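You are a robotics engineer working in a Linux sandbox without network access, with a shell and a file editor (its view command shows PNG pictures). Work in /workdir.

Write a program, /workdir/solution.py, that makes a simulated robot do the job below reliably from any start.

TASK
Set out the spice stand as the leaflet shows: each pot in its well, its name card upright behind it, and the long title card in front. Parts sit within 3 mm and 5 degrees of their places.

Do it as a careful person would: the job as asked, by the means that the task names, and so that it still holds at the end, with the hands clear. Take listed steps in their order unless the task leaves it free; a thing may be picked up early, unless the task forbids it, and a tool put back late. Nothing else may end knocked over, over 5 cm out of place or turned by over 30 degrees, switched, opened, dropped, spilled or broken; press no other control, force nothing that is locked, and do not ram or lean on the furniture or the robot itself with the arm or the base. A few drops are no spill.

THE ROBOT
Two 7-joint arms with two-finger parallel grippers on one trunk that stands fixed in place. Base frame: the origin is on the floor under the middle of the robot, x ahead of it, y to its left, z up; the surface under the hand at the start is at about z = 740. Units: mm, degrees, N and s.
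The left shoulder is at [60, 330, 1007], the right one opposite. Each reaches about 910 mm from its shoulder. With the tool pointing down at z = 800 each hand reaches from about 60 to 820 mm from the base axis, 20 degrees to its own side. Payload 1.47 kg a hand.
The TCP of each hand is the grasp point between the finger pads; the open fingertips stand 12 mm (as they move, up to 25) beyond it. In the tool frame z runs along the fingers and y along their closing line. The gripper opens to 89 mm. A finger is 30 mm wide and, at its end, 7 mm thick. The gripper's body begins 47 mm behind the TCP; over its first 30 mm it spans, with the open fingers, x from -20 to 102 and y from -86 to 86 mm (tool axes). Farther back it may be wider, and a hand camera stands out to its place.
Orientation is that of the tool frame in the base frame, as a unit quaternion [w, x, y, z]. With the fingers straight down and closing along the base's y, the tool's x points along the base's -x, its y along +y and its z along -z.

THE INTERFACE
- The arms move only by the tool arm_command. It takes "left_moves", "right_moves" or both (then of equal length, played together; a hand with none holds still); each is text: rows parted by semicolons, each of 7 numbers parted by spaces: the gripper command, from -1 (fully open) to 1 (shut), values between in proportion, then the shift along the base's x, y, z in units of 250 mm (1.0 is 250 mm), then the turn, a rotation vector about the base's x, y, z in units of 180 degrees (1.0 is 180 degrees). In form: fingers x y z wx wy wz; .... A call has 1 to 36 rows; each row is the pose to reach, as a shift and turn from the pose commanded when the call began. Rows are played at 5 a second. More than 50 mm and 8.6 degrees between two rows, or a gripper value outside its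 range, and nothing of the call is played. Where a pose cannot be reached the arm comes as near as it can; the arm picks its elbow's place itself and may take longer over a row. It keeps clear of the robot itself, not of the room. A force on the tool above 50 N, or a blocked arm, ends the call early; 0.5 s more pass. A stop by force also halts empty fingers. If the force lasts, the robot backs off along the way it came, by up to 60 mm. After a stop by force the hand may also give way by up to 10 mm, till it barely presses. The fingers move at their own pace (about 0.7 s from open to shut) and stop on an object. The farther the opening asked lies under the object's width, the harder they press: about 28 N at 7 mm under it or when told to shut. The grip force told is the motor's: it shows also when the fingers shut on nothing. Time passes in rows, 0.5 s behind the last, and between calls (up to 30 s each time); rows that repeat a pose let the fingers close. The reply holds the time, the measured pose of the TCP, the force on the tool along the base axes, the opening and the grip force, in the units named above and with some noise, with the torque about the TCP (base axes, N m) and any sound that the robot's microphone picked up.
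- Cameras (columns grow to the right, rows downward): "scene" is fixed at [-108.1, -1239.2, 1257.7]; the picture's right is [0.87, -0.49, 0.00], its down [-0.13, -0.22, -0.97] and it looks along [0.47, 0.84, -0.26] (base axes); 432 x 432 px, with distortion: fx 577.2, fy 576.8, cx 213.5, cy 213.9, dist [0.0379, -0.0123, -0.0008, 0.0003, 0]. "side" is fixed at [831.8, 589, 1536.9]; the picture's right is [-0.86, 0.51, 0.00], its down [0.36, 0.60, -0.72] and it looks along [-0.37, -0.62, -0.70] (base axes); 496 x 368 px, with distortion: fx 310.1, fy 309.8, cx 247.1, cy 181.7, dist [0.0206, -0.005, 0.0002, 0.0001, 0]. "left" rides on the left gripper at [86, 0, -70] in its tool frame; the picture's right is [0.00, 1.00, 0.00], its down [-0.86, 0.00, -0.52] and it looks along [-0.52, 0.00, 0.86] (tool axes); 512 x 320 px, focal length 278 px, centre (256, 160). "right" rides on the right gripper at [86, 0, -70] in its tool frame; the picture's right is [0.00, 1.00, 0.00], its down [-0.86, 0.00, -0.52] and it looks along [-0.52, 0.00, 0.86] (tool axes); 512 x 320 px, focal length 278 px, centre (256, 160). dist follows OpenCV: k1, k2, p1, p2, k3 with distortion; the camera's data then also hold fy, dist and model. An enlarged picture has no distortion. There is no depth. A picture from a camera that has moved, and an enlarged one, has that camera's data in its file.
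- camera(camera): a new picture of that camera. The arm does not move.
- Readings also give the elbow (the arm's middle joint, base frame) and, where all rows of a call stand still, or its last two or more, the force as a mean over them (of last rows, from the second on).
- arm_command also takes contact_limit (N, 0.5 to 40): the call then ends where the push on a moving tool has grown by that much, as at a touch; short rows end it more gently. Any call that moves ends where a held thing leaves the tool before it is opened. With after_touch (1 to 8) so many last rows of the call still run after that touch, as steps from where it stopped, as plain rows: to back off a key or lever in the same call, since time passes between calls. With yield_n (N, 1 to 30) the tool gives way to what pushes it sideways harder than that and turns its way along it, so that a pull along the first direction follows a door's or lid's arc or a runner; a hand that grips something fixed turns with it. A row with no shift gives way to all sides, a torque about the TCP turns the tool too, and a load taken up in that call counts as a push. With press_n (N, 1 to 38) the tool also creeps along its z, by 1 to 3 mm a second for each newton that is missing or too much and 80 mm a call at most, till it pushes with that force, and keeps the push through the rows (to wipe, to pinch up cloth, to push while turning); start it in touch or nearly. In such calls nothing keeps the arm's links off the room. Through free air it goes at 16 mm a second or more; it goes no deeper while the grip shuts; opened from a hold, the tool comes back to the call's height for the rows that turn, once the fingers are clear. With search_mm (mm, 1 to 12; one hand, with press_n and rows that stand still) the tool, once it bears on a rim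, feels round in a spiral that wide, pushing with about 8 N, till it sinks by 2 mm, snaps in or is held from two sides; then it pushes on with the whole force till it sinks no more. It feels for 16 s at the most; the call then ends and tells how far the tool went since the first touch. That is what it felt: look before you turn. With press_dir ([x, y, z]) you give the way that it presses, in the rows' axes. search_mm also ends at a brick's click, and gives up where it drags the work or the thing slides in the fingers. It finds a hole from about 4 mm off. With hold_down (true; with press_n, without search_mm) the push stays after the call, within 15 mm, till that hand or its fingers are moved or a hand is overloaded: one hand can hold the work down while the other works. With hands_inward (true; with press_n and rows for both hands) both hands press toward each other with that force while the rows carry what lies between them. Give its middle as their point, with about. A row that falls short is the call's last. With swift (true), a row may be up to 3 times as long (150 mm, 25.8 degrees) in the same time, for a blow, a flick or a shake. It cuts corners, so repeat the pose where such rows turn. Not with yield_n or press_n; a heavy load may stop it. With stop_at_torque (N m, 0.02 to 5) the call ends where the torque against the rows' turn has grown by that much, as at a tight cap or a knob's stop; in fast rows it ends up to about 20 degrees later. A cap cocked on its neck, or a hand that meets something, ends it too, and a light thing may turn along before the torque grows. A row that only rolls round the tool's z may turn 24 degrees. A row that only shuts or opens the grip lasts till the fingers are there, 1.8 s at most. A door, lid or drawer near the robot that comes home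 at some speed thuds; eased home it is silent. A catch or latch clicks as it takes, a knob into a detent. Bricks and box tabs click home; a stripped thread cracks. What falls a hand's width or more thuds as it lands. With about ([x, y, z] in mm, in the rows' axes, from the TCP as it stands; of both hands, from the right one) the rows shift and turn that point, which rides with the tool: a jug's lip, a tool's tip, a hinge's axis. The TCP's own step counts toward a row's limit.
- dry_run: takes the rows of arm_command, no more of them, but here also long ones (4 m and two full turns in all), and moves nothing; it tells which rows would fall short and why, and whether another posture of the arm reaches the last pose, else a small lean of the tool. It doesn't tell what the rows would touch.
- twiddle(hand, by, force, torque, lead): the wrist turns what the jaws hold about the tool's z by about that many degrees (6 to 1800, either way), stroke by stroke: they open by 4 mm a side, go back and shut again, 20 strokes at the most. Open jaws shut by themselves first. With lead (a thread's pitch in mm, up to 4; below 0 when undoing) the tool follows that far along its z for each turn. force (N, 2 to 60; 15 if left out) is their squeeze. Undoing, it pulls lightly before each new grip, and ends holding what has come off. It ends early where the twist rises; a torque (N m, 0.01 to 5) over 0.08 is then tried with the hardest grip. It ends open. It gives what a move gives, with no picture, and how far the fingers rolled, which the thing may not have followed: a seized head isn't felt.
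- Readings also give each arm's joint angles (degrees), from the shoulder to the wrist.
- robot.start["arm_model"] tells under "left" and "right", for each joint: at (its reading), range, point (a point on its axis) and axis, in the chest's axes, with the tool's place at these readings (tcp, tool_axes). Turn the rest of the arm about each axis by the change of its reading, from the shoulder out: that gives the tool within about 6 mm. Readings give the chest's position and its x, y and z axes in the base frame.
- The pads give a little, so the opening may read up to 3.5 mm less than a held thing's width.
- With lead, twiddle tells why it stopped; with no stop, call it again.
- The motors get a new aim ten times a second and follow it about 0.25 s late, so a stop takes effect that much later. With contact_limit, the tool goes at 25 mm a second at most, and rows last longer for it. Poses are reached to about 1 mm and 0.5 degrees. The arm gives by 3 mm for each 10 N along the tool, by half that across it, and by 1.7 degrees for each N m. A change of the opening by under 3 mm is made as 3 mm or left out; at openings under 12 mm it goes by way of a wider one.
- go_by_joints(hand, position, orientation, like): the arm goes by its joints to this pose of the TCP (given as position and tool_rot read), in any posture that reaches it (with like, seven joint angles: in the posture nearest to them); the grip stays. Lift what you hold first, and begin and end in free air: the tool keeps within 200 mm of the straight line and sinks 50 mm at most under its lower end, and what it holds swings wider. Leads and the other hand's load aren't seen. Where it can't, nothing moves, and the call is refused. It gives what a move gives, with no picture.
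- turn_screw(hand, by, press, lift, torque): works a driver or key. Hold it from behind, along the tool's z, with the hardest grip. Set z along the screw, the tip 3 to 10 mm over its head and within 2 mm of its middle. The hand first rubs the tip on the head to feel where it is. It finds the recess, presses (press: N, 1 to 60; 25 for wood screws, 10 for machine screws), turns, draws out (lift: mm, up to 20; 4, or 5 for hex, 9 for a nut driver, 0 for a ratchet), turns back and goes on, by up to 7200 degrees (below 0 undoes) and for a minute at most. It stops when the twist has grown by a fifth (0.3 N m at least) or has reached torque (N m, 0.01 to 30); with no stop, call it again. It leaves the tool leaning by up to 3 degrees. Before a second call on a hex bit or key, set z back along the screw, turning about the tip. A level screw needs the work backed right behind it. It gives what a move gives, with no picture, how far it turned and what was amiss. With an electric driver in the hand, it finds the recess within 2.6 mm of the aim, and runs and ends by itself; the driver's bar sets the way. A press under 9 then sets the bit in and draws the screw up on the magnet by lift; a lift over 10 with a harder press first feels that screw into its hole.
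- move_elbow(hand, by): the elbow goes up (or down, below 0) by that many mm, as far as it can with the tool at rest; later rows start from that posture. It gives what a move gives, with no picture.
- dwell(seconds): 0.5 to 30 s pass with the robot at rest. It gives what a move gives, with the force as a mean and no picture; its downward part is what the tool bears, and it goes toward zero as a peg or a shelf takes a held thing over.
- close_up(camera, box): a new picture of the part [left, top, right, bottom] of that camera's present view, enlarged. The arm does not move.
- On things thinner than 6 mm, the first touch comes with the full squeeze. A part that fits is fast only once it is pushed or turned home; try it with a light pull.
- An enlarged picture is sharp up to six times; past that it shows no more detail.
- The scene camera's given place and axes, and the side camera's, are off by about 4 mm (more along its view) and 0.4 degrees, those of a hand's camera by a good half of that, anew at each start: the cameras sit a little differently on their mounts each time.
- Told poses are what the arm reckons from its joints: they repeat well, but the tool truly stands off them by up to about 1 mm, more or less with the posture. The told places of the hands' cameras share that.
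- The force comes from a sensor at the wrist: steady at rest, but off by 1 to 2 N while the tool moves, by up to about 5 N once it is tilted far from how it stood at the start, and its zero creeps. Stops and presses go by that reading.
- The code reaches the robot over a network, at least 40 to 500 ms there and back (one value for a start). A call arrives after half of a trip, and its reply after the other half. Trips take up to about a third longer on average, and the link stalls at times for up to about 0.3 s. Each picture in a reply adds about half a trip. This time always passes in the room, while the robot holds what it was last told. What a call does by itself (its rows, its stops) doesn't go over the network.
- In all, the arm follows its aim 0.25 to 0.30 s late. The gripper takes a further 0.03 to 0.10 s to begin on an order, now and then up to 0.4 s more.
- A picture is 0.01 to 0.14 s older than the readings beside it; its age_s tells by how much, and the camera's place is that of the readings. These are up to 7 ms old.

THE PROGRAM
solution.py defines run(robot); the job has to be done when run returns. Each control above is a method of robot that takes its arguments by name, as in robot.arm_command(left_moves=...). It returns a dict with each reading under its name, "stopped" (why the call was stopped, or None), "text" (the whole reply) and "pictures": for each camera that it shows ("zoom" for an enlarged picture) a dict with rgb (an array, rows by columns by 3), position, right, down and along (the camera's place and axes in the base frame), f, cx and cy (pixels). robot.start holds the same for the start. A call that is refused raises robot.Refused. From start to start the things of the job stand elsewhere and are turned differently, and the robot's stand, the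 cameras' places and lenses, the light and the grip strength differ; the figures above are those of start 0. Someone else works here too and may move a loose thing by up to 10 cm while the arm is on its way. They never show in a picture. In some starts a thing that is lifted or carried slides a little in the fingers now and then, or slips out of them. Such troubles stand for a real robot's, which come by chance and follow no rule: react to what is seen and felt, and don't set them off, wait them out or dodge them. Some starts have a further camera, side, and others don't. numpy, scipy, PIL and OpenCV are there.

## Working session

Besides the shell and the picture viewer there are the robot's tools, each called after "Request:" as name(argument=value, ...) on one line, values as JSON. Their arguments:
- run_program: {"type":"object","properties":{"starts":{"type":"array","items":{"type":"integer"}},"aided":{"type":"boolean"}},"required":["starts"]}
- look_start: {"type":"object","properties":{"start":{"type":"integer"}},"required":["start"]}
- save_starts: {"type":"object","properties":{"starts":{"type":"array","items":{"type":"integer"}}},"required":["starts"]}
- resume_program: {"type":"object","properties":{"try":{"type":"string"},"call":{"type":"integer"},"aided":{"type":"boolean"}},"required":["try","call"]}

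Start 0 reads:
clock: 0.0
left_position: [433.0, 163.1, 1074.5]
left_tool_rot: [0.0, 0.0, 1.0, 0.0]
left_wrist_force: [0.0, 0.0, 0.0]
left_ft_torque: [0.0, 0.0, 0.0]
left_width: 88.7
left_grasp_force: 0.0
left_joint angles: [39.6, -14.1, -13.5, 113.5, -3.3, 80.2, -152.9]
left_elbow: [51.1, 353.1, 1303.8]
right_position: [357.7, -597.8, 1093.0]
right_tool_rot: [0.0, 0.0, 1.0, 0.0]
right_wrist_force: [0.0, 0.0, 0.0]
right_ft_torque: [0.0, 0.0, 0.0]
right_width: 88.7
right_grasp_force: 0.0
right_joint angles: [-51.9, -15.1, 8.4, 111.7, 2.2, 83.2, 136.0]
right_elbow: [50.1, -304.9, 1303.0]
chest position: [-0.1, 0.2, 1007.0]
chest axes: [[1.0, -0.0002, 0.0], [0.0002, 1.0, 0.0], [0.0, 0.0, 1.0]]
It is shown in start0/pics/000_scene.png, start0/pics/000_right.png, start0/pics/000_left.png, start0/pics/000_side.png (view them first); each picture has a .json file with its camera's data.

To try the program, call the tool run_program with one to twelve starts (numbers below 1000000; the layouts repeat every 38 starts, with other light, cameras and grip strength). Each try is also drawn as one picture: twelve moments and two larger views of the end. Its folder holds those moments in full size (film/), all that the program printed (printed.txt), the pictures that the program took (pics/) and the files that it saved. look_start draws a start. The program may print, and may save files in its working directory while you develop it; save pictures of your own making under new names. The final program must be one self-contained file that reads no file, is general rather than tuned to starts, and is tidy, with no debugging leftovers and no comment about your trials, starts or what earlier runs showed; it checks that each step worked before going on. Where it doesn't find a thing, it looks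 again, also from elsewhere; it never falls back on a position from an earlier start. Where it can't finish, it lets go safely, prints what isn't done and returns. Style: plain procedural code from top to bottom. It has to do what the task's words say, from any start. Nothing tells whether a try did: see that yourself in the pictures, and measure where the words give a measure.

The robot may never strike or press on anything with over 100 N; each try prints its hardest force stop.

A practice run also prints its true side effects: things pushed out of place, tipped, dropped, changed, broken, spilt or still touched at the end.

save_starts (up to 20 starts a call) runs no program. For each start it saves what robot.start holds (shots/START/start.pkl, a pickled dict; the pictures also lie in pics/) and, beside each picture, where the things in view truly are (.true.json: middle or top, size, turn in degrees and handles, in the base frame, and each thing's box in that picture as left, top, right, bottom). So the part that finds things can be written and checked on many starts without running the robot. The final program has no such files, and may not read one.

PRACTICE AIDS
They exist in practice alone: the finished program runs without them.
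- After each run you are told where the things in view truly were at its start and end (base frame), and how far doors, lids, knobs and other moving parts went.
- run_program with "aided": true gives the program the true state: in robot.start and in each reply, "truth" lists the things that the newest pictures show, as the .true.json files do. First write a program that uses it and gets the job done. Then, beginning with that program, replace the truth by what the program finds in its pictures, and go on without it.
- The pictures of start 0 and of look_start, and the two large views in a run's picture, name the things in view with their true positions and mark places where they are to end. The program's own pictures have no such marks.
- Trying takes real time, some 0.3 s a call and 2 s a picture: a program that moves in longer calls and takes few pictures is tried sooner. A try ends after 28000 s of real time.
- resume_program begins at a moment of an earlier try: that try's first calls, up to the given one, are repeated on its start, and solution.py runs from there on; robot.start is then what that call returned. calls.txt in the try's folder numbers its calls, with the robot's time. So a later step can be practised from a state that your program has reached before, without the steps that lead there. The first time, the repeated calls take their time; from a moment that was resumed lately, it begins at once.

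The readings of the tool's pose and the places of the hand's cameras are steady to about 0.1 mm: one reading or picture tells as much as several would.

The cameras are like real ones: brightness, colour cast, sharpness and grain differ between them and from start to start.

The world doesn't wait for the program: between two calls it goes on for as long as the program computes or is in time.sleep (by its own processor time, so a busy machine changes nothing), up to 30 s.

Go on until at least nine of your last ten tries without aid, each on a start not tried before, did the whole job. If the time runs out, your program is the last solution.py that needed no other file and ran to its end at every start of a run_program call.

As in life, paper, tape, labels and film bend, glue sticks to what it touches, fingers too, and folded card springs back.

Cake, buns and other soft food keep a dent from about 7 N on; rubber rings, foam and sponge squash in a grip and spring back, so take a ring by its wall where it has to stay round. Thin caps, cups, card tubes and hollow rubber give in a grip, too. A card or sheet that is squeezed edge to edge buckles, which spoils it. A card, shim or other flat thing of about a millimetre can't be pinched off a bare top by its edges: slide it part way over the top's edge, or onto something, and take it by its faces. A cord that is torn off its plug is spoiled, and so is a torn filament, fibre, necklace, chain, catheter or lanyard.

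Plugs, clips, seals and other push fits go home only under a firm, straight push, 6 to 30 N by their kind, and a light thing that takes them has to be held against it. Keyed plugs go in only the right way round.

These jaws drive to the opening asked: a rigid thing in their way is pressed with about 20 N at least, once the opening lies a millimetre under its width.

```bash
cd /workdir; ls -laR . | head -50; cat start0/pics/*.json; nproc; free -g; python3 -c "import cv2, scipy, numpy; print(cv2.__version__, scipy.__version__, numpy.__version__)"; pip list 2>/dev/null
```

```text
.:
total 16
drwxr-xr-x  4 agent agent 4096 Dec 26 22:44 .
drwxr-xr-x 22 root  root  4096 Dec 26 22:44 ..
drwxr-xr-x  2 agent agent 4096 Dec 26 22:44 pics
drwxr-xr-x  3 agent agent 4096 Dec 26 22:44 start0

./pics:
total 8
drwxr-xr-x 2 agent agent 4096 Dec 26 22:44 .
drwxr-xr-x 4 agent agent 4096 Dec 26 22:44 ..

./start0:
total 12
drwxr-xr-x 3 agent agent 4096 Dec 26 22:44 .
drwxr-xr-x 4 agent agent 4096 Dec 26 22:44 ..
drwxr-xr-x 2 agent agent 4096 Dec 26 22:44 pics

./start0/pics:
total 1012
drwxr-xr-x 2 agent agent   4096 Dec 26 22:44 .
drwxr-xr-x 3 agent agent   4096 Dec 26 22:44 ..
-rw-r--r-- 1 agent agent    194 Jan  1  1970 000_left.json
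-rw-r--r-- 1 agent agent 233477 Jan  1  1970 000_left.png
-rw-r--r-- 1 agent agent    194 Jan  1  1970 000_right.json
-rw-r--r-- 1 agent agent 231361 Jan  1  1970 000_right.png
-rw-r--r-- 1 agent agent    275 Jan  1  1970 000_scene.json
-rw-r--r-- 1 agent agent 265000 Jan  1  1970 000_scene.png
-rw-r--r-- 1 agent agent    273 Jan  1  1970 000_side.json
-rw-r--r-- 1 agent agent 271588 Jan  1  1970 000_side.png
{"position": [346.9, 162.6, 1145.0], "right": [0.0004, 1.0, 0.0001], "down": [0.8567, -0.0004, 0.5158], "along": [0.5158, -0.0001, -0.8567], "f": 277.5, "cx": 256.0, "cy": 160.0, "age_s": 0.097}{"position": [272.1, -597.9, 1163.6], "right": [0.0008, 1.0, 0.0003], "down": [0.8564, -0.001, 0.5163], "along": [0.5163, -0.0001, -0.8564], "f": 277.5, "cx": 256.0, "cy": 160.0, "age_s": 0.095}{"position": [-108.1, -1239.2, 1257.7], "right": [0.8717, -0.49, 0.0], "down": [-0.126, -0.2242, -0.9663], "along": [0.4735, 0.8424, -0.2572], "f": 577.2, "cx": 213.5, "cy": 213.9, "fy": 576.8, "dist": [0.0379, -0.0123, -0.0008, 0.0003, 0], "model": "radial", "age_s": 0.094}{"position": [831.8, 589.0, 1536.9], "right": [-0.8586, 0.5127, 0.0], "down": [0.3576, 0.5988, -0.7166], "along": [-0.3674, -0.6153, -0.6975], "f": 310.1, "cx": 247.1, "cy": 181.7, "fy": 309.8, "dist": [0.0206, -0.005, 0.0002, 0.0001, 0], "model": "radial", "age_s": 0.089}2
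               total        used        free      shared  buff/cache   available
Mem:               3           0           3           0           0           3
Swap:              0           0           0
4.12.0 1.16.1 2.3.5
```

View /workdir/start0/pics/000_scene.png

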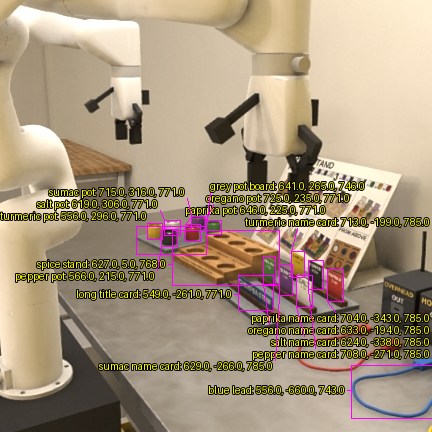

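View /workdir/start0/pics/000_right.png

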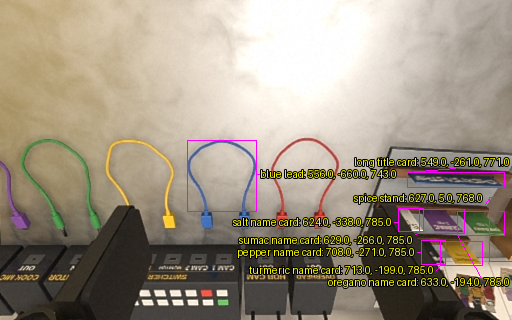

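View /workdir/start0/pics/000_left.png

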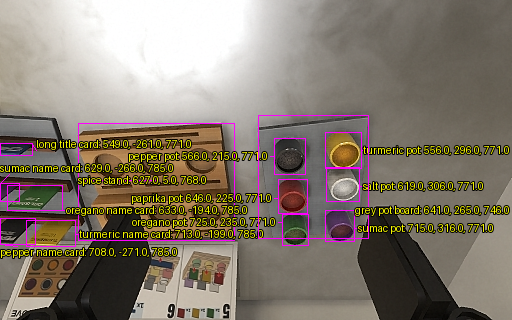

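View /workdir/start0/pics/000_side.png

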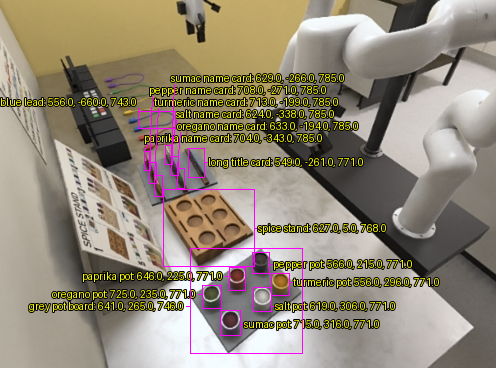

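Request:
save_starts(starts=[0,1,2,3,4,5,6,7,8,9,10,11,12,13,14,15,16,17,18,19])

```text
shots/0: start.pkl, pics/000_scene.true.json, pics/000_right.true.json, pics/000_left.true.json, pics/000_side.true.json
shots/1: start.pkl, pics/000_scene.true.json, pics/000_right.true.json, pics/000_left.true.json, pics/000_side.true.json
shots/2: start.pkl, pics/000_scene.true.json, pics/000_right.true.json, pics/000_left.true.json, pics/000_side.true.json
shots/3: start.pkl, pics/000_scene.true.json, pics/000_right.true.json, pics/000_left.true.json, pics/000_side.true.json
shots/4: start.pkl, pics/000_scene.true.json, pics/000_right.true.json, pics/000_left.true.json, pics/000_side.true.json
shots/5: start.pkl, pics/000_scene.true.json, pics/000_right.true.json, pics/000_left.true.json, pics/000_side.true.json
shots/6: start.pkl, pics/000_scene.true.json, pics/000_right.true.json, pics/000_left.true.json, pics/000_side.true.json
shots/7: start.pkl, pics/000_scene.true.json, pics/000_right.true.json, pics/000_left.true.json, pics/000_side.true.json
shots/8: start.pkl, pics/000_scene.true.json, pics/000_right.true.json, pics/000_left.true.json, pics/000_side.true.json
shots/9: start.pkl, pics/000_scene.true.json, pics/000_right.true.json, pics/000_left.true.json, pics/000_side.true.json
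shots/10: start.pkl, pics/000_scene.true.json, pics/000_right.true.json, pics/000_left.true.json, pics/000_side.true.json
shots/11: start.pkl, pics/000_scene.true.json, pics/000_right.true.json, pics/000_left.true.json, pics/000_side.true.json
shots/12: start.pkl, pics/000_scene.true.json, pics/000_right.true.json, pics/000_left.true.json, pics/000_side.true.json
shots/13: start.pkl, pics/000_scene.true.json, pics/000_right.true.json, pics/000_left.true.json, pics/000_side.true.json
shots/14: start.pkl, pics/000_scene.true.json, pics/000_right.true.json, pics/000_left.true.json, pics/000_side.true.json
shots/15: start.pkl, pics/000_scene.true.json, pics/000_right.true.json, pics/000_left.true.json, pics/000_side.true.json
shots/16: start.pkl, pics/000_scene.true.json, pics/000_right.true.json, pics/000_left.true.json, pics/000_side.true.json
shots/17: start.pkl, pics/000_scene.true.json, pics/000_right.true.json, pics/000_left.true.json, pics/000_side.true.json
shots/18: start.pkl, pics/000_scene.true.json, pics/000_right.true.json, pics/000_left.true.json, pics/000_side.true.json
shots/19: start.pkl, pics/000_scene.true.json, pics/000_right.true.json, pics/000_left.true.json, pics/000_side.true.json
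```

Request:
look_start(start=1)

```text
clock: 0.0
left_position: [325.3, 630.0, 1013.1]
left_tool_rot: [0.001, 0.0, 1.0, 0.001]
left_wrist_force: [0.0, 0.0, 0.0]
left_ft_torque: [0.0, 0.0, 0.0]
left_width: 88.8
left_grasp_force: 0.1
left_joint angles: [-50.1, -14.8, 1.4, 124.8, 0.4, 69.9, 131.1]
left_elbow: [46.0, 310.9, 1304.0]
right_position: [378.3, -573.4, 1096.2]
right_tool_rot: [0.0, 0.0, 1.0, 0.0]
right_wrist_force: [0.0, 0.0, 0.0]
right_ft_torque: [0.0, 0.0, 0.0]
right_width: 88.8
right_grasp_force: 0.0
right_joint angles: [-38.8, -14.9, 1.2, 111.2, 0.3, 83.7, 142.3]
right_elbow: [42.1, -314.0, 1303.8]
chest position: [-0.0, -0.1, 1007.0]
chest axes: [[1.0, -0.0002, 0.0], [0.0002, 1.0, 0.0], [0.0, 0.0, 1.0]]
pictures: runs/002_start1/pics/000_scene.png, runs/002_start1/pics/000_right.png, runs/002_start1/pics/000_left.png, runs/002_start1/pics/000_side.png
```

Request:
save_starts(starts=[20,21,22,23,24,25,26,27,28,29,30,31,32,33,34,35,36,37])

```text
shots/20: start.pkl, pics/000_scene.true.json, pics/000_right.true.json, pics/000_left.true.json, pics/000_side.true.json
shots/21: start.pkl, pics/000_scene.true.json, pics/000_right.true.json, pics/000_left.true.json, pics/000_side.true.json
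shots/22: start.pkl, pics/000_scene.true.json, pics/000_right.true.json, pics/000_left.true.json, pics/000_side.true.json
shots/23: start.pkl, pics/000_scene.true.json, pics/000_right.true.json, pics/000_left.true.json, pics/000_side.true.json
shots/24: start.pkl, pics/000_scene.true.json, pics/000_right.true.json, pics/000_left.true.json, pics/000_side.true.json
shots/25: start.pkl, pics/000_scene.true.json, pics/000_right.true.json, pics/000_left.true.json, pics/000_side.true.json
shots/26: start.pkl, pics/000_scene.true.json, pics/000_right.true.json, pics/000_left.true.json, pics/000_side.true.json
shots/27: start.pkl, pics/000_scene.true.json, pics/000_right.true.json, pics/000_left.true.json, pics/000_side.true.json
shots/28: start.pkl, pics/000_scene.true.json, pics/000_right.true.json, pics/000_left.true.json, pics/000_side.true.json
shots/29: start.pkl, pics/000_scene.true.json, pics/000_right.true.json, pics/000_left.true.json, pics/000_side.true.json
shots/30: start.pkl, pics/000_scene.true.json, pics/000_right.true.json, pics/000_left.true.json, pics/000_side.true.json
shots/31: start.pkl, pics/000_scene.true.json, pics/000_right.true.json, pics/000_left.true.json, pics/000_side.true.json
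shots/32: start.pkl, pics/000_scene.true.json, pics/000_right.true.json, pics/000_left.true.json, pics/000_side.true.json
shots/33: start.pkl, pics/000_scene.true.json, pics/000_right.true.json, pics/000_left.true.json, pics/000_side.true.json
shots/34: start.pkl, pics/000_scene.true.json, pics/000_right.true.json, pics/000_left.true.json, pics/000_side.true.json
shots/35: start.pkl, pics/000_scene.true.json, pics/000_right.true.json, pics/000_left.true.json, pics/000_side.true.json
shots/36: start.pkl, pics/000_scene.true.json, pics/000_right.true.json, pics/000_left.true.json, pics/000_side.true.json
shots/37: start.pkl, pics/000_scene.true.json, pics/000_right.true.json, pics/000_left.true.json, pics/000_side.true.json
```

```bash
cd /workdir; ls shots/0 shots/0/pics; cat shots/0/pics/000_left.true.json; echo; cat shots/0/pics/000_side.true.json; python3 -c "
import pickle
d=pickle.load(open('shots/0/start.pkl','rb'))
for k,v in d.items():
    if k!='pictures': print(k,v)
print({k:list(v.keys()) for k,v in d['pictures'].items()})
"
```

```text
shots/0:
pics
start.pkl

shots/0/pics:
000_left.json
000_left.png
000_left.true.json
000_right.json
000_right.png
000_right.true.json
000_scene.json
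000_scene.png
000_scene.true.json
000_side.json
000_side.png
000_side.true.json
{"time_s": 0.0, "things": [{"name": "spice stand", "centre": [627.0, 5.0, 768.0], "size": [222.0, 192.0, 56.0], "yaw": -86.0, "tilt": 0, "foot_top_z": [740.0, 796.0], "box": [78, 123, 234, 240]}, {"name": "paprika pot", "centre": [646.0, 225.0, 771.0], "size": [45.0, 45.0, 38.0], "yaw": -83.0, "tilt": 0, "foot_top_z": [752.0, 790.0], "box": [278, 179, 307, 213]}, {"name": "paprika name card", "centre": [704.0, -343.0, 785.0], "size": [50.0, 2.0, 66.0], "yaw": -94.0, "tilt": 0, "foot_top_z": [752.0, 818.0]}, {"name": "turmeric pot", "centre": [556.0, 296.0, 771.0], "size": [45.0, 45.0, 38.0], "yaw": -83.0, "tilt": 0, "foot_top_z": [752.0, 790.0], "box": [325, 132, 361, 168]}, {"name": "turmeric name card", "centre": [713.0, -199.0, 785.0], "size": [50.0, 2.0, 66.0], "yaw": -94.0, "tilt": 0, "foot_top_z": [752.0, 818.0], "box": [26, 220, 75, 246]}, {"name": "oregano pot", "centre": [725.0, 235.0, 771.0], "size": [45.0, 45.0, 38.0], "yaw": -83.0, "tilt": 0, "foot_top_z": [752.0, 790.0], "box": [282, 214, 308, 245]}, {"name": "oregano name card", "centre": [633.0, -194.0, 785.0], "size": [50.0, 2.0, 66.0], "yaw": -94.0, "tilt": 0, "foot_top_z": [752.0, 818.0], "box": [7, 185, 62, 210]}, {"name": "salt pot", "centre": [619.0, 306.0, 771.0], "size": [45.0, 45.0, 38.0], "yaw": -83.0, "tilt": 0, "foot_top_z": [752.0, 790.0], "box": [326, 167, 359, 201]}, {"name": "salt name card", "centre": [624.0, -338.0, 785.0], "size": [50.0, 2.0, 66.0], "yaw": -94.0, "tilt": 0, "foot_top_z": [752.0, 818.0]}, {"name": "pepper pot", "centre": [566.0, 215.0, 771.0], "size": [45.0, 45.0, 38.0], "yaw": -83.0, "tilt": 0, "foot_top_z": [752.0, 790.0], "box": [274, 138, 305, 174]}, {"name": "pepper name card", "centre":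 [708.0, -271.0, 785.0], "size": [50.0, 2.0, 66.0], "yaw": -94.0, "tilt": 0, "foot_top_z": [752.0, 818.0], "box": [0, 218, 35, 244]}, {"name": "sumac pot", "centre": [715.0, 316.0, 771.0], "size": [45.0, 45.0, 38.0], "yaw": -83.0, "tilt": 0, "foot_top_z": [752.0, 790.0], "box": [325, 210, 354, 241]}, {"name": "sumac name card", "centre": [629.0, -266.0, 785.0], "size": [50.0, 2.0, 66.0], "yaw": -94.0, "tilt": 0, "foot_top_z": [752.0, 818.0], "box": [0, 183, 19, 201]}, {"name": "long title card", "centre": [549.0, -261.0, 771.0], "size": [150.0, 2.0, 38.0], "yaw": -94.0, "tilt": 0, "foot_top_z": [752.0, 790.0], "box": [0, 143, 32, 155]}, {"name": "grey pot board", "centre": [641.0, 265.0, 746.0], "size": [170.0, 240.0, 12.0], "yaw": -83.0, "tilt": 0, "foot_top_z": [740.0, 752.0], "box": [258, 115, 368, 238]}, {"name": "blue lead", "centre": [556.0, -660.0, 743.0], "corners": [[642.0, -698.0, 747.0], [642.0, -623.0, 747.0], [513.0, -612.0, 742.0], [519.0, -710.0, 742.0]], "top_z": 747.0}]}
{"time_s": 0.0, "things": [{"name": "spice stand", "centre": [627.0, 5.0, 768.0], "size": [222.0, 192.0, 56.0], "yaw": -86.0, "tilt": 0, "foot_top_z": [740.0, 796.0], "box": [163, 189, 254, 266]}, {"name": "paprika pot", "centre": [646.0, 225.0, 771.0], "size": [45.0, 45.0, 38.0], "yaw": -83.0, "tilt": 0, "foot_top_z": [752.0, 790.0], "box": [229, 267, 245, 290]}, {"name": "paprika name card", "centre": [704.0, -343.0, 785.0], "size": [50.0, 2.0, 66.0], "yaw": -94.0, "tilt": 0, "foot_top_z": [752.0, 818.0], "box": [144, 151, 150, 170]}, {"name": "turmeric pot", "centre": [556.0, 296.0, 771.0], "size": [45.0, 45.0, 38.0], "yaw": -83.0, "tilt": 0, "foot_top_z": [752.0, 790.0], "box": [271, 273, 289, 295]}, {"name": "turmeric name card", "centre": [713.0, -199.0, 785.0], "size": [50.0, 2.0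, 66.0], "yaw": -94.0, "tilt": 0, "foot_top_z": [752.0, 818.0], "box": [154, 175, 162, 196]}, {"name": "oregano pot", "centre": [725.0, 235.0, 771.0], "size": [45.0, 45.0, 38.0], "yaw": -83.0, "tilt": 0, "foot_top_z": [752.0, 790.0], "box": [202, 285, 221, 308]}, {"name": "oregano name card", "centre": [633.0, -194.0, 785.0], "size": [50.0, 2.0, 66.0], "yaw": -94.0, "tilt": 0, "foot_top_z": [752.0, 818.0], "box": [177, 168, 184, 188]}, {"name": "salt pot", "centre": [619.0, 306.0, 771.0], "size": [45.0, 45.0, 38.0], "yaw": -83.0, "tilt": 0, "foot_top_z": [752.0, 790.0], "box": [253, 287, 271, 311]}, {"name": "salt name card", "centre": [624.0, -338.0, 785.0], "size": [50.0, 2.0, 66.0], "yaw": -94.0, "tilt": 0, "foot_top_z": [752.0, 818.0], "box": [165, 145, 172, 164]}, {"name": "pepper pot", "centre": [566.0, 215.0, 771.0], "size": [45.0, 45.0, 38.0], "yaw": -83.0, "tilt": 0, "foot_top_z": [752.0, 790.0], "box": [252, 252, 269, 273]}, {"name": "pepper name card", "centre": [708.0, -271.0, 785.0], "size": [50.0, 2.0, 66.0], "yaw": -94.0, "tilt": 0, "foot_top_z": [752.0, 818.0], "box": [149, 162, 156, 183]}, {"name": "sumac pot", "centre": [715.0, 316.0, 771.0], "size": [45.0, 45.0, 38.0], "yaw": -83.0, "tilt": 0, "foot_top_z": [752.0, 790.0], "box": [220, 310, 240, 335]}, {"name": "sumac name card", "centre": [629.0, -266.0, 785.0], "size": [50.0, 2.0, 66.0], "yaw": -94.0, "tilt": 0, "foot_top_z": [752.0, 818.0], "box": [171, 156, 178, 175]}, {"name": "long title card", "centre": [549.0, -261.0, 771.0], "size": [150.0, 2.0, 38.0], "yaw": -94.0, "tilt": 0, "foot_top_z": [752.0, 790.0], "box": [188, 148, 204, 177]}, {"name": "grey pot board", "centre": [641.0, 265.0, 746.0], "size": [170.0, 240.0, 12.0], "yaw": -83.0, "tilt": 0, "foot_top_z": [740.0, 752.0], "box": [190, 248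, 302, 353]}, {"name": "blue lead", "centre": [556.0, -660.0, 743.0], "corners": [[642.0, -698.0, 747.0], [642.0, -623.0, 747.0], [513.0, -612.0, 742.0], [519.0, -710.0, 742.0]], "top_z": 747.0, "box": [138, 111, 175, 128]}]}stopped None
text clock: 0.0
left_position: [433.0, 163.1, 1074.5]
left_tool_rot: [0.0, 0.0, 1.0, 0.0]
left_wrist_force: [0.0, 0.0, 0.0]
left_ft_torque: [0.0, 0.0, 0.0]
left_width: 88.7
left_grasp_force: 0.0
left_joint angles: [39.6, -14.1, -13.5, 113.5, -3.3, 80.2, -152.9]
left_elbow: [51.1, 353.1, 1303.8]
right_position: [357.7, -597.8, 1093.0]
right_tool_rot: [0.0, 0.0, 1.0, 0.0]
right_wrist_force: [0.0, 0.0, 0.0]
right_ft_torque: [0.0, 0.0, 0.0]
right_width: 88.7
right_grasp_force: 0.0
right_joint angles: [-51.9, -15.1, 8.4, 111.7, 2.2, 83.2, 136.0]
right_elbow: [50.1, -304.9, 1303.0]
chest position: [-0.1, 0.2, 1007.0]
chest axes: [[1.0, -0.0002, 0.0], [0.0002, 1.0, 0.0], [0.0, 0.0, 1.0]]
clock 0.0
left_position [433.0, 163.1, 1074.5]
left_tool_rot [0.0, 0.0, 1.0, 0.0]
left_wrist_force [0.0, 0.0, 0.0]
left_ft_torque [0.0, 0.0, 0.0]
left_width 88.7
left_grasp_force 0.0
left_joint angles [39.6, -14.1, -13.5, 113.5, -3.3, 80.2, -152.9]
left_elbow [51.1, 353.1, 1303.8]
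right_position [357.7, -597.8, 1093.0]
right_tool_rot [0.0, 0.0, 1.0, 0.0]
right_wrist_force [0.0, 0.0, 0.0]
right_ft_torque [0.0, 0.0, 0.0]
right_width 88.7
right_grasp_force 0.0
right_joint angles [-51.9, -15.1, 8.4, 111.7, 2.2, 83.2, 136.0]
right_elbow [50.1, -304.9, 1303.0]
chest position [-0.1, 0.2, 1007.0]
chest axes [[1.0, -0.0002, 0.0], [0.0002, 1.0, 0.0], [0.0, 0.0, 1.0]]
arm_model {'left': {'at': [39.63, -14.06, -13.54, 113.53, -3.27, 80.19, -152.94], 'range': [[-175.0, 175.0], [-116.0, 118.0], [-175.0, 175.0], [-3.0, 181.0], [-175.0, 175.0], [-95.0, 178.0], [-175.0, 175.0]], 'point': [[60.0, 330.0, 0.0], [60.0, 330.0, 0.0], [5.2, 375.4, 284.2], [51.2, 353.3, 296.6], [365.5, 197.8, 314.4], [365.5, 197.8, 314.4], [433.2, 163.2, 217.4]], 'axis': [[0.0, 0.0, -1.0], [0.6378, 0.7702, 0.0], [0.1871, -0.1549, -0.97], [0.4451, 0.8937, -0.0569], [-0.8776, 0.448, 0.1707], [0.4546, 0.8907, -0.0007], [0.0007, 0.0005, 1.0]], 'slides': [False, False, False, False, False, False, False], 'tcp': [433.1, 163.2, 67.6], 'tool_axes': [[-1.0, -0.0005, 0.0007], [-0.0005, 1.0, -0.0005], [-0.0007, -0.0005, -1.0]]}, 'right': {'at': [-51.87, -15.12, 8.42, 111.73, 2.21, 83.22, 136.01], 'range': [[-175.0, 175.0], [-116.0, 118.0], [-175.0, 175.0], [-3.0, 181.0], [-175.0, 175.0], [-95.0, 178.0], [-175.0, 175.0]], 'point': [[60.0, -330.0, 0.0], [60.0, -330.0, 0.0], [12.8, -269.9, 282.9], [49.8, -304.6, 296.4], [303.1, -545.0, 333.0], [303.1, -545.0, 333.0], [357.8, -597.8, 236.0]], 'axis': [[0.0, 0.0, 1.0], [0.7866, 0.6174, 0.0], [-0.161, 0.2052, 0.9654], [0.6908, 0.722, -0.0382], [0.7144, -0.6898, -0.1178], [0.6946, 0.7194, 0.0001], [0.0002, -0.0001, -1.0]], 'slides': [False, False, False, False, False, False, False], 'tcp': [357.9, -597.8, 86.2], 'tool_axes': [[-1.0, 0.0, -0.0002], [0.0, 1.0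, -0.0001], [0.0002, -0.0001, -1.0]]}}
{'scene': ['position', 'right', 'down', 'along', 'f', 'cx', 'cy', 'fy', 'dist', 'model', 'age_s', 'rgb'], 'right': ['position', 'right', 'down', 'along', 'f', 'cx', 'cy', 'age_s', 'rgb'], 'left': ['position', 'right', 'down', 'along', 'f', 'cx', 'cy', 'age_s', 'rgb'], 'side': ['position', 'right', 'down', 'along', 'f', 'cx', 'cy', 'fy', 'dist', 'model', 'age_s', 'rgb']}
```

```bash
cd /workdir; cat > tools_truth.py <<'E'
import json,glob,pickle,numpy as np
def truth(s):
    T={}
    for f in glob.glob(f'/workdir/shots/{s}/pics/*.true.json'):
        for t in json.load(open(f))['things']: T[t['name']]=t
    return T
if __name__=='__main__':
  for s in range(38):
    T=truth(s); d=pickle.load(open(f'shots/{s}/start.pkl','rb'))
    print(s,list(d['pictures']),d['left_position'],d['right_position'])
    for n,t in T.items():
        if 'pot' in n and 'board' not in n or 'name card' in n: continue
        print('    ',n,t.get('centre'),t.get('size'),t.get('yaw'),t.get('foot_top_z'))
    print('    ',sorted(n.split()[0] for n in T if n.endswith('pot')), len([n for n in T if 'name card' in n]), {tuple(t['size']) for n,t in T.items() if n.endswith('pot') or 'name card' in n})
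E
python3 tools_truth.py
```

```text
0 ['scene', 'right', 'left', 'side'] [433.0, 163.1, 1074.5] [357.7, -597.8, 1093.0]
     spice stand [627.0, 5.0, 768.0] [222.0, 192.0, 56.0] -86.0 [740.0, 796.0]
     long title card [549.0, -261.0, 771.0] [150.0, 2.0, 38.0] -94.0 [752.0, 790.0]
     grey pot board [641.0, 265.0, 746.0] [170.0, 240.0, 12.0] -83.0 [740.0, 752.0]
     blue lead [556.0, -660.0, 743.0] None None None
     ['oregano', 'paprika', 'pepper', 'salt', 'sumac', 'turmeric'] 6 {(50.0, 2.0, 66.0), (45.0, 45.0, 38.0)}
1 ['scene', 'right', 'left', 'side'] [325.3, 630.0, 1013.1] [378.3, -573.4, 1096.2]
     spice stand [682.0, 75.0, 768.0] [222.0, 192.0, 56.0] -91.0 [740.0, 796.0]
     long title card [606.0, -222.0, 771.0] [150.0, 2.0, 38.0] -86.0 [752.0, 790.0]
     blue lead [606.0, -610.0, 743.0] None None None
     red lead [606.0, -460.0, 743.0] None None None
     ['oregano', 'paprika', 'pepper', 'salt', 'sumac', 'turmeric'] 6 {(50.0, 2.0, 66.0), (45.0, 45.0, 38.0)}
2 ['scene', 'right', 'left', 'side'] [421.0, 339.6, 1028.5] [402.3, -538.4, 1097.9]
     spice stand [615.0, 116.0, 768.0] [222.0, 192.0, 56.0] -89.0 [740.0, 796.0]
     long title card [536.0, -124.0, 771.0] [150.0, 2.0, 38.0] -95.0 [752.0, 790.0]
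     grey pot board [619.0, 359.0, 746.0] [170.0, 240.0, 12.0] -78.0 [740.0, 752.0]
     blue lead [556.0, -560.0, 743.0] None None None
     ['oregano', 'paprika', 'pepper', 'salt', 'sumac', 'turmeric'] 6 {(50.0, 2.0, 66.0), (45.0, 45.0, 38.0)}
3 ['scene', 'right', 'left', 'side'] [462.8, 652.6, 1041.8] [331.7, -624.0, 995.8]
     spice stand [665.0, -48.0, 768.0] [222.0, 192.0, 56.0] -87.0 [740.0, 796.0]
     long title card [588.0, -325.0, 771.0] [150.0, 2.0, 38.0] -84.0 [752.0, 790.0]
     red lead [606.0, -560.0, 743.0] None None None
     blue lead [606.0, -710.0, 743.0] None None None
     ['oregano', 'paprika', 'pepper', 'salt', 'sumac', 'turmeric'] 6 {(50.0, 2.0, 66.0), (45.0, 45.0, 38.0)}
4 ['scene', 'right', 'left', 'side'] [416.5, 201.5, 1073.6] [342.3, -614.0, 1005.7]
     spice stand [670.0, -42.0, 768.0] [222.0, 192.0, 56.0] -90.0 [740.0, 796.0]
     long title card [577.0, -283.0, 771.0] [150.0, 2.0, 38.0] -99.0 [752.0, 790.0]
     red lead [606.0, -560.0, 743.0] None None None
     blue lead [606.0, -710.0, 743.0] None None None
     ['oregano', 'paprika', 'pepper', 'salt', 'sumac', 'turmeric'] 6 {(50.0, 2.0, 66.0), (45.0, 45.0, 38.0)}
5 ['scene', 'right', 'left', 'side'] [452.5, 225.7, 996.5] [455.8, -660.7, 1060.1]
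     spice stand [685.0, 27.0, 768.0] [222.0, 192.0, 56.0] -91.0 [740.0, 796.0]
     long title card [608.0, -254.0, 771.0] [150.0, 2.0, 38.0] -84.0 [752.0, 790.0]
     grey pot board [672.0, 273.0, 746.0] [170.0, 240.0, 12.0] -107.0 [740.0, 752.0]
     blue lead [606.0, -660.0, 743.0] None None None
     ['oregano', 'paprika', 'pepper', 'salt', 'sumac', 'turmeric'] 6 {(50.0, 2.0, 66.0), (45.0, 45.0, 38.0)}
6 ['scene', 'right', 'left', 'side'] [396.0, 238.8, 1044.4] [469.2, -644.5, 1007.2]
     spice stand [652.0, 60.0, 768.0] [222.0, 192.0, 56.0] -84.0 [740.0, 796.0]
     long title card [612.0, -214.0, 771.0] [150.0, 2.0, 38.0] -90.0 [752.0, 790.0]
     blue lead [606.0, -610.0, 743.0] None None None
     yellow lead [606.0, -760.0, 743.0] None None None
     ['oregano', 'paprika', 'pepper', 'salt', 'sumac', 'turmeric'] 6 {(50.0, 2.0, 66.0), (45.0, 45.0, 38.0)}
7 ['scene', 'right', 'left', 'side'] [453.3, 664.4, 1043.5] [341.4, -615.2, 1066.6]
     spice stand [692.0, -36.0, 768.0] [222.0, 192.0, 56.0] -86.0 [740.0, 796.0]
     long title card [606.0, -319.0, 771.0] [150.0, 2.0, 38.0] -91.0 [752.0, 790.0]
     red lead [606.0, -560.0, 743.0] None None None
     blue lead [606.0, -710.0, 743.0] None None None
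     ['oregano', 'paprika', 'pepper', 'salt', 'sumac', 'turmeric'] 6 {(50.0, 2.0, 66.0), (45.0, 45.0, 38.0)}
8 ['scene', 'right', 'left', 'side'] [449.6, 266.8, 1102.9] [479.6, -630.6, 1045.1]
     spice stand [641.0, 73.0, 768.0] [222.0, 192.0, 56.0] -92.0 [740.0, 796.0]
     long title card [607.0, -208.0, 771.0] [150.0, 2.0, 38.0] -85.0 [752.0, 790.0]
     blue lead [606.0, -610.0, 743.0] None None None
     yellow lead [606.0, -760.0, 743.0] None None None
     ['oregano', 'paprika', 'pepper', 'salt', 'sumac', 'turmeric'] 6 {(50.0, 2.0, 66.0), (45.0, 45.0, 38.0)}
9 ['scene', 'right', 'left', 'side'] [453.7, 91.1, 1000.1] [400.0, -233.0, 1100.3]
     spice stand [619.0, -91.0, 768.0] [222.0, 192.0, 56.0] -87.0 [740.0, 796.0]
     long title card [526.0, -364.0, 771.0] [150.0, 2.0, 38.0] -92.0 [752.0, 790.0]
     grey pot board [636.0, 141.0, 746.0] [170.0, 240.0, 12.0] -86.0 [740.0, 752.0]
     grey card board [606.0, -366.0, 752.0] [220.0, 240.0, 24.0] -92.0 [740.0, 764.0]
     ['oregano', 'paprika', 'pepper', 'salt', 'sumac', 'turmeric'] 6 {(50.0, 2.0, 66.0), (45.0, 45.0, 38.0)}
10 ['scene', 'right', 'left', 'side'] [450.5, 667.9, 1043.5] [342.6, -613.6, 1075.9]
     spice stand [674.0, -38.0, 768.0] [222.0, 192.0, 56.0] -95.0 [740.0, 796.0]
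     long title card [610.0, -286.0, 771.0] [150.0, 2.0, 38.0] -93.0 [752.0, 790.0]
     red lead [606.0, -560.0, 743.0] None None None
     blue lead [606.0, -710.0, 743.0] None None None
     ['oregano', 'paprika', 'pepper', 'salt', 'sumac', 'turmeric'] 6 {(50.0, 2.0, 66.0), (45.0, 45.0, 38.0)}
11 ['scene', 'right', 'left', 'side'] [374.8, 113.6, 1084.3] [570.7, -329.5, 1022.7]
     spice stand [596.0, -98.0, 768.0] [222.0, 192.0, 56.0] -93.0 [740.0, 796.0]
     long title card [525.0, -345.0, 771.0] [150.0, 2.0, 38.0] -93.0 [752.0, 790.0]
     grey card board [605.0, -348.0, 752.0] [220.0, 240.0, 24.0] -93.0 [740.0, 764.0]
     red plug [665.0, -572.0, 747.0] [21.0, 14.0, 51.0] -90.0 [740.0, 754.0]
     ['oregano', 'paprika', 'pepper', 'salt', 'sumac', 'turmeric'] 6 {(50.0, 2.0, 66.0), (45.0, 45.0, 38.0)}
12 ['scene', 'right', 'left', 'side'] [457.6, 659.3, 997.6] [336.7, -618.8, 1033.0]
     spice stand [655.0, -37.0, 768.0] [222.0, 192.0, 56.0] -85.0 [740.0, 796.0]
     long title card [586.0, -288.0, 771.0] [150.0, 2.0, 38.0] -101.0 [752.0, 790.0]
     red lead [606.0, -560.0, 743.0] None None None
     blue lead [606.0, -710.0, 743.0] None None None
     ['oregano', 'paprika', 'pepper', 'salt', 'sumac', 'turmeric'] 6 {(50.0, 2.0, 66.0), (45.0, 45.0, 38.0)}
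13 ['scene', 'right', 'left', 'side'] [404.5, 225.1, 1071.8] [453.5, -664.2, 1059.4]
     spice stand [616.0, 22.0, 768.0] [222.0, 192.0, 56.0] -90.0 [740.0, 796.0]
     long title card [549.0, -239.0, 771.0] [150.0, 2.0, 38.0] -86.0 [752.0, 790.0]
     blue lead [556.0, -660.0, 743.0] None None None
     yellow lead [556.0, -810.0, 743.0] None None None
     ['oregano', 'paprika', 'pepper', 'salt', 'sumac', 'turmeric'] 6 {(50.0, 2.0, 66.0), (45.0, 45.0, 38.0)}
14 ['scene', 'right', 'left', 'side'] [452.0, 98.5, 1053.1] [321.6, -633.1, 994.1]
     spice stand [653.0, -77.0, 768.0] [222.0, 192.0, 56.0] -94.0 [740.0, 796.0]
     long title card [583.0, -343.0, 771.0] [150.0, 2.0, 38.0] -87.0 [752.0, 790.0]
     red lead [606.0, -610.0, 743.0] None None None
     grey pot board [687.0, 168.0, 746.0] [170.0, 240.0, 12.0] -93.0 [740.0, 752.0]
     ['oregano', 'paprika', 'pepper', 'salt', 'sumac', 'turmeric'] 6 {(50.0, 2.0, 66.0), (45.0, 45.0, 38.0)}
15 ['scene', 'right', 'left', 'side'] [440.8, 142.6, 1047.3] [342.1, -613.8, 1095.8]
     spice stand [646.0, -35.0, 768.0] [222.0, 192.0, 56.0] -95.0 [740.0, 796.0]
     long title card [598.0, -284.0, 771.0] [150.0, 2.0, 38.0] -88.0 [752.0, 790.0]
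     grey pot board [680.0, 209.0, 746.0] [170.0, 240.0, 12.0] -90.0 [740.0, 752.0]
     red lead [606.0, -560.0, 743.0] None None None
     ['oregano', 'paprika', 'pepper', 'salt', 'sumac', 'turmeric'] 6 {(50.0, 2.0, 66.0), (45.0, 45.0, 38.0)}
16 ['scene', 'right', 'left', 'side'] [453.9, 258.3, 1023.0] [472.8, -639.2, 994.7]
     spice stand [600.0, 78.0, 768.0] [222.0, 192.0, 56.0] -88.0 [740.0, 796.0]
     long title card [542.0, -234.0, 771.0] [150.0, 2.0, 38.0] -85.0 [752.0, 790.0]
     blue lead [556.0, -610.0, 743.0] None None None
     yellow lead [556.0, -760.0, 743.0] None None None
     ['oregano', 'paprika', 'pepper', 'salt', 'sumac', 'turmeric'] 6 {(50.0, 2.0, 66.0), (45.0, 45.0, 38.0)}
17 ['scene', 'right', 'left', 'side'] [418.3, 197.6, 1082.0] [349.5, -606.2, 1027.1]
     spice stand [686.0, -15.0, 768.0] [222.0, 192.0, 56.0] 4.0 [740.0, 796.0]
     long title card [613.0, -305.0, 771.0] [150.0, 2.0, 38.0] -87.0 [752.0, 790.0]
     red lead [606.0, -560.0, 743.0] None None None
     blue lead [606.0, -710.0, 743.0] None None None
     ['oregano', 'paprika', 'pepper', 'salt', 'sumac', 'turmeric'] 6 {(50.0, 2.0, 66.0), (45.0, 45.0, 38.0)}
18 ['scene', 'right', 'left', 'side'] [565.9, 309.7, 1002.4] [432.9, -163.5, 1039.2]
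     spice stand [619.0, 10.0, 768.0] [222.0, 192.0, 56.0] -97.0 [740.0, 796.0]
     long title card [542.0, -270.0, 771.0] [150.0, 2.0, 38.0] -87.0 [752.0, 790.0]
     grey pot board [641.0, 259.0, 746.0] [170.0, 240.0, 12.0] -89.0 [740.0, 752.0]
     grey card board [622.0, -266.0, 752.0] [220.0, 240.0, 24.0] -87.0 [740.0, 764.0]
     ['oregano', 'paprika', 'pepper', 'salt', 'sumac', 'turmeric'] 6 {(50.0, 2.0, 66.0), (45.0, 45.0, 38.0)}
19 ['scene', 'right', 'left', 'side'] [402.6, 228.9, 1094.7] [397.8, -545.1, 1084.6]
     spice stand [609.0, 111.0, 768.0] [222.0, 192.0, 56.0] -94.0 [740.0, 796.0]
     long title card [553.0, -170.0, 771.0] [150.0, 2.0, 38.0] -93.0 [752.0, 790.0]
     blue lead [556.0, -560.0, 743.0] None None None
     red lead [556.0, -410.0, 743.0] None None None
     ['oregano', 'paprika', 'pepper', 'salt', 'sumac', 'turmeric'] 6 {(50.0, 2.0, 66.0), (45.0, 45.0, 38.0)}
20 ['scene', 'right', 'left', 'side'] [423.5, 186.4, 1080.0] [378.8, -572.4, 1097.1]
     spice stand [686.0, 74.0, 768.0] [222.0, 192.0, 56.0] 87.0 [740.0, 796.0]
     long title card [598.0, -239.0, 771.0] [150.0, 2.0, 38.0] -83.0 [752.0, 790.0]
     blue lead [606.0, -610.0, 743.0] None None None
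     grey pot board [661.0, 319.0, 746.0] [170.0, 240.0, 12.0] -84.0 [740.0, 752.0]
     ['oregano', 'paprika', 'pepper', 'salt', 'sumac', 'turmeric'] 6 {(50.0, 2.0, 66.0), (45.0, 45.0, 38.0)}
21 ['scene', 'right', 'left', 'side'] [317.4, 636.7, 1022.0] [477.8, -632.9, 1004.6]
     spice stand [667.0, 71.0, 768.0] [222.0, 192.0, 56.0] -87.0 [740.0, 796.0]
     long title card [590.0, -193.0, 771.0] [150.0, 2.0, 38.0] -88.0 [752.0, 790.0]
     blue lead [606.0, -610.0, 743.0] None None None
     yellow lead [606.0, -760.0, 743.0] None None None
     ['oregano', 'paprika', 'pepper', 'salt', 'sumac', 'turmeric'] 6 {(50.0, 2.0, 66.0), (45.0, 45.0, 38.0)}
22 ['scene', 'right', 'left', 'side'] [499.4, 355.0, 1003.0] [387.1, -56.4, 1083.1]
     spice stand [626.0, 109.0, 768.0] [222.0, 192.0, 56.0] -88.0 [740.0, 796.0]
     long title card [556.0, -141.0, 771.0] [150.0, 2.0, 38.0] -87.0 [752.0, 790.0]
     grey pot board [632.0, 366.0, 746.0] [170.0, 240.0, 12.0] -102.0 [740.0, 752.0]
     grey card board [636.0, -137.0, 752.0] [220.0, 240.0, 24.0] -87.0 [740.0, 764.0]
     ['oregano', 'paprika', 'pepper', 'salt', 'sumac', 'turmeric'] 6 {(50.0, 2.0, 66.0), (45.0, 45.0, 38.0)}
23 ['scene', 'right', 'left', 'side'] [457.0, 660.1, 1091.8] [337.0, -619.1, 1057.0]
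     spice stand [670.0, -40.0, 768.0] [222.0, 192.0, 56.0] -89.0 [740.0, 796.0]
     long title card [594.0, -325.0, 771.0] [150.0, 2.0, 38.0] -81.0 [752.0, 790.0]
     red lead [606.0, -560.0, 743.0] None None None
     blue lead [606.0, -710.0, 743.0] None None None
     ['oregano', 'paprika', 'pepper', 'salt', 'sumac', 'turmeric'] 6 {(50.0, 2.0, 66.0), (45.0, 45.0, 38.0)}
24 ['scene', 'right', 'left', 'side'] [455.2, 227.5, 1026.0] [445.7, -672.9, 1040.3]
     spice stand [616.0, 3.0, 768.0] [222.0, 192.0, 56.0] -92.0 [740.0, 796.0]
     long title card [537.0, -280.0, 771.0] [150.0, 2.0, 38.0] -87.0 [752.0, 790.0]
     blue lead [556.0, -660.0, 743.0] None None None
     grey pot board [619.0, 265.0, 746.0] [170.0, 240.0, 12.0] -106.0 [740.0, 752.0]
     ['oregano', 'paprika', 'pepper', 'salt', 'sumac', 'turmeric'] 6 {(50.0, 2.0, 66.0), (45.0, 45.0, 38.0)}
25 ['scene', 'right', 'left', 'side'] [425.7, 181.7, 1063.8] [500.0, -256.0, 1001.8]
     spice stand [677.0, -25.0, 768.0] [222.0, 192.0, 56.0] -92.0 [740.0, 796.0]
     long title card [603.0, -309.0, 771.0] [150.0, 2.0, 38.0] -83.0 [752.0, 790.0]
     grey card board [682.0, -299.0, 752.0] [220.0, 240.0, 24.0] -83.0 [740.0, 764.0]
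     grey pot board [679.0, 199.0, 746.0] [170.0, 240.0, 12.0] -90.0 [740.0, 752.0]
     ['oregano', 'paprika', 'pepper', 'salt', 'sumac', 'turmeric'] 6 {(50.0, 2.0, 66.0), (45.0, 45.0, 38.0)}
26 ['scene', 'right', 'left', 'side'] [420.8, 192.2, 1057.8] [475.4, -636.2, 1043.3]
     spice stand [629.0, 68.0, 768.0] [222.0, 192.0, 56.0] -90.0 [740.0, 796.0]
     long title card [546.0, -209.0, 771.0] [150.0, 2.0, 38.0] -81.0 [752.0, 790.0]
     blue lead [556.0, -610.0, 743.0] None None None
     yellow lead [556.0, -760.0, 743.0] None None None
     ['oregano', 'paprika', 'pepper', 'salt', 'sumac', 'turmeric'] 6 {(50.0, 2.0, 66.0), (45.0, 45.0, 38.0)}
27 ['scene', 'right', 'left', 'side'] [352.8, 169.4, 1093.0] [441.8, -677.2, 997.7]
     spice stand [631.0, 12.0, 768.0] [222.0, 192.0, 56.0] -97.0 [740.0, 796.0]
     long title card [540.0, -273.0, 771.0] [150.0, 2.0, 38.0] -86.0 [752.0, 790.0]
     blue lead [556.0, -660.0, 743.0] None None None
     yellow lead [556.0, -810.0, 743.0] None None None
     ['oregano', 'paprika', 'pepper', 'salt', 'sumac', 'turmeric'] 6 {(50.0, 2.0, 66.0), (45.0, 45.0, 38.0)}
28 ['scene', 'right', 'left', 'side'] [449.5, 249.9, 1070.5] [469.9, -644.1, 1011.8]
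     spice stand [666.0, 56.0, 768.0] [222.0, 192.0, 56.0] -86.0 [740.0, 796.0]
     long title card [577.0, -195.0, 771.0] [150.0, 2.0, 38.0] -93.0 [752.0, 790.0]
     blue lead [606.0, -610.0, 743.0] None None None
     yellow lead [606.0, -760.0, 743.0] None None None
     ['oregano', 'paprika', 'pepper', 'salt', 'sumac', 'turmeric'] 6 {(50.0, 2.0, 66.0), (45.0, 45.0, 38.0)}
29 ['scene', 'right', 'left', 'side'] [423.0, 187.5, 1080.4] [415.8, -203.5, 1080.4]
     spice stand [640.0, 19.0, 768.0] [222.0, 192.0, 56.0] -87.0 [740.0, 796.0]
     long title card [558.0, -242.0, 771.0] [150.0, 2.0, 38.0] -97.0 [752.0, 790.0]
     grey card board [637.0, -251.0, 752.0] [220.0, 240.0, 24.0] -97.0 [740.0, 764.0]
     grey pot board [643.0, 241.0, 746.0] [170.0, 240.0, 12.0] -90.0 [740.0, 752.0]
     ['oregano', 'paprika', 'pepper', 'salt', 'sumac', 'turmeric'] 6 {(50.0, 2.0, 66.0), (45.0, 45.0, 38.0)}
30 ['scene', 'right', 'left', 'side'] [420.8, 193.0, 1074.9] [539.3, -254.3, 998.5]
     spice stand [666.0, -27.0, 768.0] [222.0, 192.0, 56.0] -97.0 [740.0, 796.0]
     long title card [576.0, -283.0, 771.0] [150.0, 2.0, 38.0] -91.0 [752.0, 790.0]
     grey card board [656.0, -284.0, 752.0] [220.0, 240.0, 24.0] -91.0 [740.0, 764.0]
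     red lead [606.0, -560.0, 743.0] None None None
     ['oregano', 'paprika', 'pepper', 'salt', 'sumac', 'turmeric'] 6 {(50.0, 2.0, 66.0), (45.0, 45.0, 38.0)}
31 ['scene', 'right', 'left', 'side'] [371.9, 122.4, 1068.7] [320.3, -633.9, 1095.8]
     spice stand [685.0, -76.0, 768.0] [222.0, 192.0, 56.0] -92.0 [740.0, 796.0]
     long title card [594.0, -326.0, 771.0] [150.0, 2.0, 38.0] -101.0 [752.0, 790.0]
     grey pot board [681.0, 159.0, 746.0] [170.0, 240.0, 12.0] -89.0 [740.0, 752.0]
     ['oregano', 'paprika', 'pepper', 'salt', 'sumac', 'turmeric'] 6 {(50.0, 2.0, 66.0), (45.0, 45.0, 38.0)}
32 ['scene', 'right', 'left', 'side'] [373.7, 274.3, 1092.6] [397.2, -546.2, 1101.4]
     spice stand [646.0, 117.0, 768.0] [222.0, 192.0, 56.0] -93.0 [740.0, 796.0]
     long title card [607.0, -130.0, 771.0] [150.0, 2.0, 38.0] -95.0 [752.0, 790.0]
     blue lead [606.0, -560.0, 743.0] None None None
     red lead [606.0, -410.0, 743.0] None None None
     ['oregano', 'paprika', 'pepper', 'salt', 'sumac', 'turmeric'] 6 {(50.0, 2.0, 66.0), (45.0, 45.0, 38.0)}
33 ['scene', 'right', 'left', 'side'] [449.0, 289.6, 1022.3] [470.3, -643.0, 1055.8]
     spice stand [669.0, 69.0, 768.0] [222.0, 192.0, 56.0] -91.0 [740.0, 796.0]
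     long title card [605.0, -211.0, 771.0] [150.0, 2.0, 38.0] -83.0 [752.0, 790.0]
     blue lead [606.0, -610.0, 743.0] None None None
     grey pot board [670.0, 308.0, 746.0] [170.0, 240.0, 12.0] -82.0 [740.0, 752.0]
     ['oregano', 'paprika', 'pepper', 'salt', 'sumac', 'turmeric'] 6 {(50.0, 2.0, 66.0), (45.0, 45.0, 38.0)}
34 ['scene', 'right', 'left', 'side'] [319.5, 635.1, 1100.5] [475.7, -636.0, 1024.2]
     spice stand [595.0, 58.0, 768.0] [222.0, 192.0, 56.0] -94.0 [740.0, 796.0]
     long title card [547.0, -193.0, 771.0] [150.0, 2.0, 38.0] -91.0 [752.0, 790.0]
     blue lead [556.0, -610.0, 743.0] None None None
     yellow lead [556.0, -760.0, 743.0] None None None
     ['oregano', 'paprika', 'pepper', 'salt', 'sumac', 'turmeric'] 6 {(50.0, 2.0, 66.0), (45.0, 45.0, 38.0)}
35 ['scene', 'right', 'left', 'side'] [398.8, 235.4, 1068.5] [382.7, -567.2, 1053.7]
     spice stand [618.0, 67.0, 768.0] [222.0, 192.0, 56.0] -85.0 [740.0, 796.0]
     long title card [560.0, -209.0, 771.0] [150.0, 2.0, 38.0] -85.0 [752.0, 790.0]
     blue lead [556.0, -610.0, 743.0] None None None
     red lead [556.0, -460.0, 743.0] None None None
     ['oregano', 'paprika', 'pepper', 'salt', 'sumac', 'turmeric'] 6 {(50.0, 2.0, 66.0), (45.0, 45.0, 38.0)}
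36 ['scene', 'right', 'left', 'side'] [434.1, 161.0, 1043.6] [387.5, -251.8, 1103.7]
     spice stand [692.0, -81.0, 768.0] [222.0, 192.0, 56.0] -92.0 [740.0, 796.0]
     long title card [592.0, -358.0, 771.0] [150.0, 2.0, 38.0] -96.0 [752.0, 790.0]
     grey pot board [689.0, 164.0, 746.0] [170.0, 240.0, 12.0] -89.0 [740.0, 752.0]
     ['oregano', 'paprika', 'pepper', 'salt', 'sumac', 'turmeric'] 6 {(50.0, 2.0, 66.0), (45.0, 45.0, 38.0)}
37 ['scene', 'right', 'left', 'side'] [422.2, 189.6, 1012.0] [340.0, -615.8, 1074.7]
     spice stand [660.0, -32.0, 768.0] [222.0, 192.0, 56.0] -96.0 [740.0, 796.0]
     long title card [589.0, -288.0, 771.0] [150.0, 2.0, 38.0] -90.0 [752.0, 790.0]
     grey pot board [661.0, 207.0, 746.0] [170.0, 240.0, 12.0] -89.0 [740.0, 752.0]
     red lead [606.0, -560.0, 743.0] None None None
     ['oregano', 'paprika', 'pepper', 'salt', 'sumac', 'turmeric'] 6 {(50.0, 2.0, 66.0), (45.0, 45.0, 38.0)}
```

```bash
cd /workdir; mkdir -p v; cat > mont.py <<'E'
import sys,cv2,numpy as np
def mont(files,cols,out,scale=1,labels=None):
    ims=[cv2.imread(f) if isinstance(f,str) else f for f in files]
    h=max(i.shape[0] for i in ims);w=max(i.shape[1] for i in ims)
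    rows=(len(ims)+cols-1)//cols
    M=np.zeros((rows*h,cols*w,3),np.uint8)
    for k,i in enumerate(ims):
        i=i.copy()
        if labels: cv2.putText(i,str(labels[k]),(4,16),0,0.55,(0,0,255),2)
        M[k//cols*h:k//cols*h+i.shape[0],k%cols*w:k%cols*w+i.shape[1]]=i
    if scale!=1: M=cv2.resize(M,None,fx=scale,fy=scale,interpolation=cv2.INTER_CUBIC if scale>1 else cv2.INTER_AREA)
    cv2.imwrite(out,M)
if __name__=='__main__':
    mont(sys.argv[4:],int(sys.argv[2]),sys.argv[1],float(sys.argv[3]),[f.split('/')[-1] for f in sys.argv[4:]])
E
python3 -c "
from mont import *
S=[0,1,2,3,5,9,17,20,22,25,30,31]
mont([f'shots/{s}/pics/000_side.png' for s in S],4,'v/a.png',1,S)
mont([f'shots/{s}/pics/000_left.png' for s in S],4,'v/b.png',1,S)
mont([f'shots/{s}/pics/000_scene.png' for s in S],4,'v/c.png',1,S)
"
```

```text
(no output)
```

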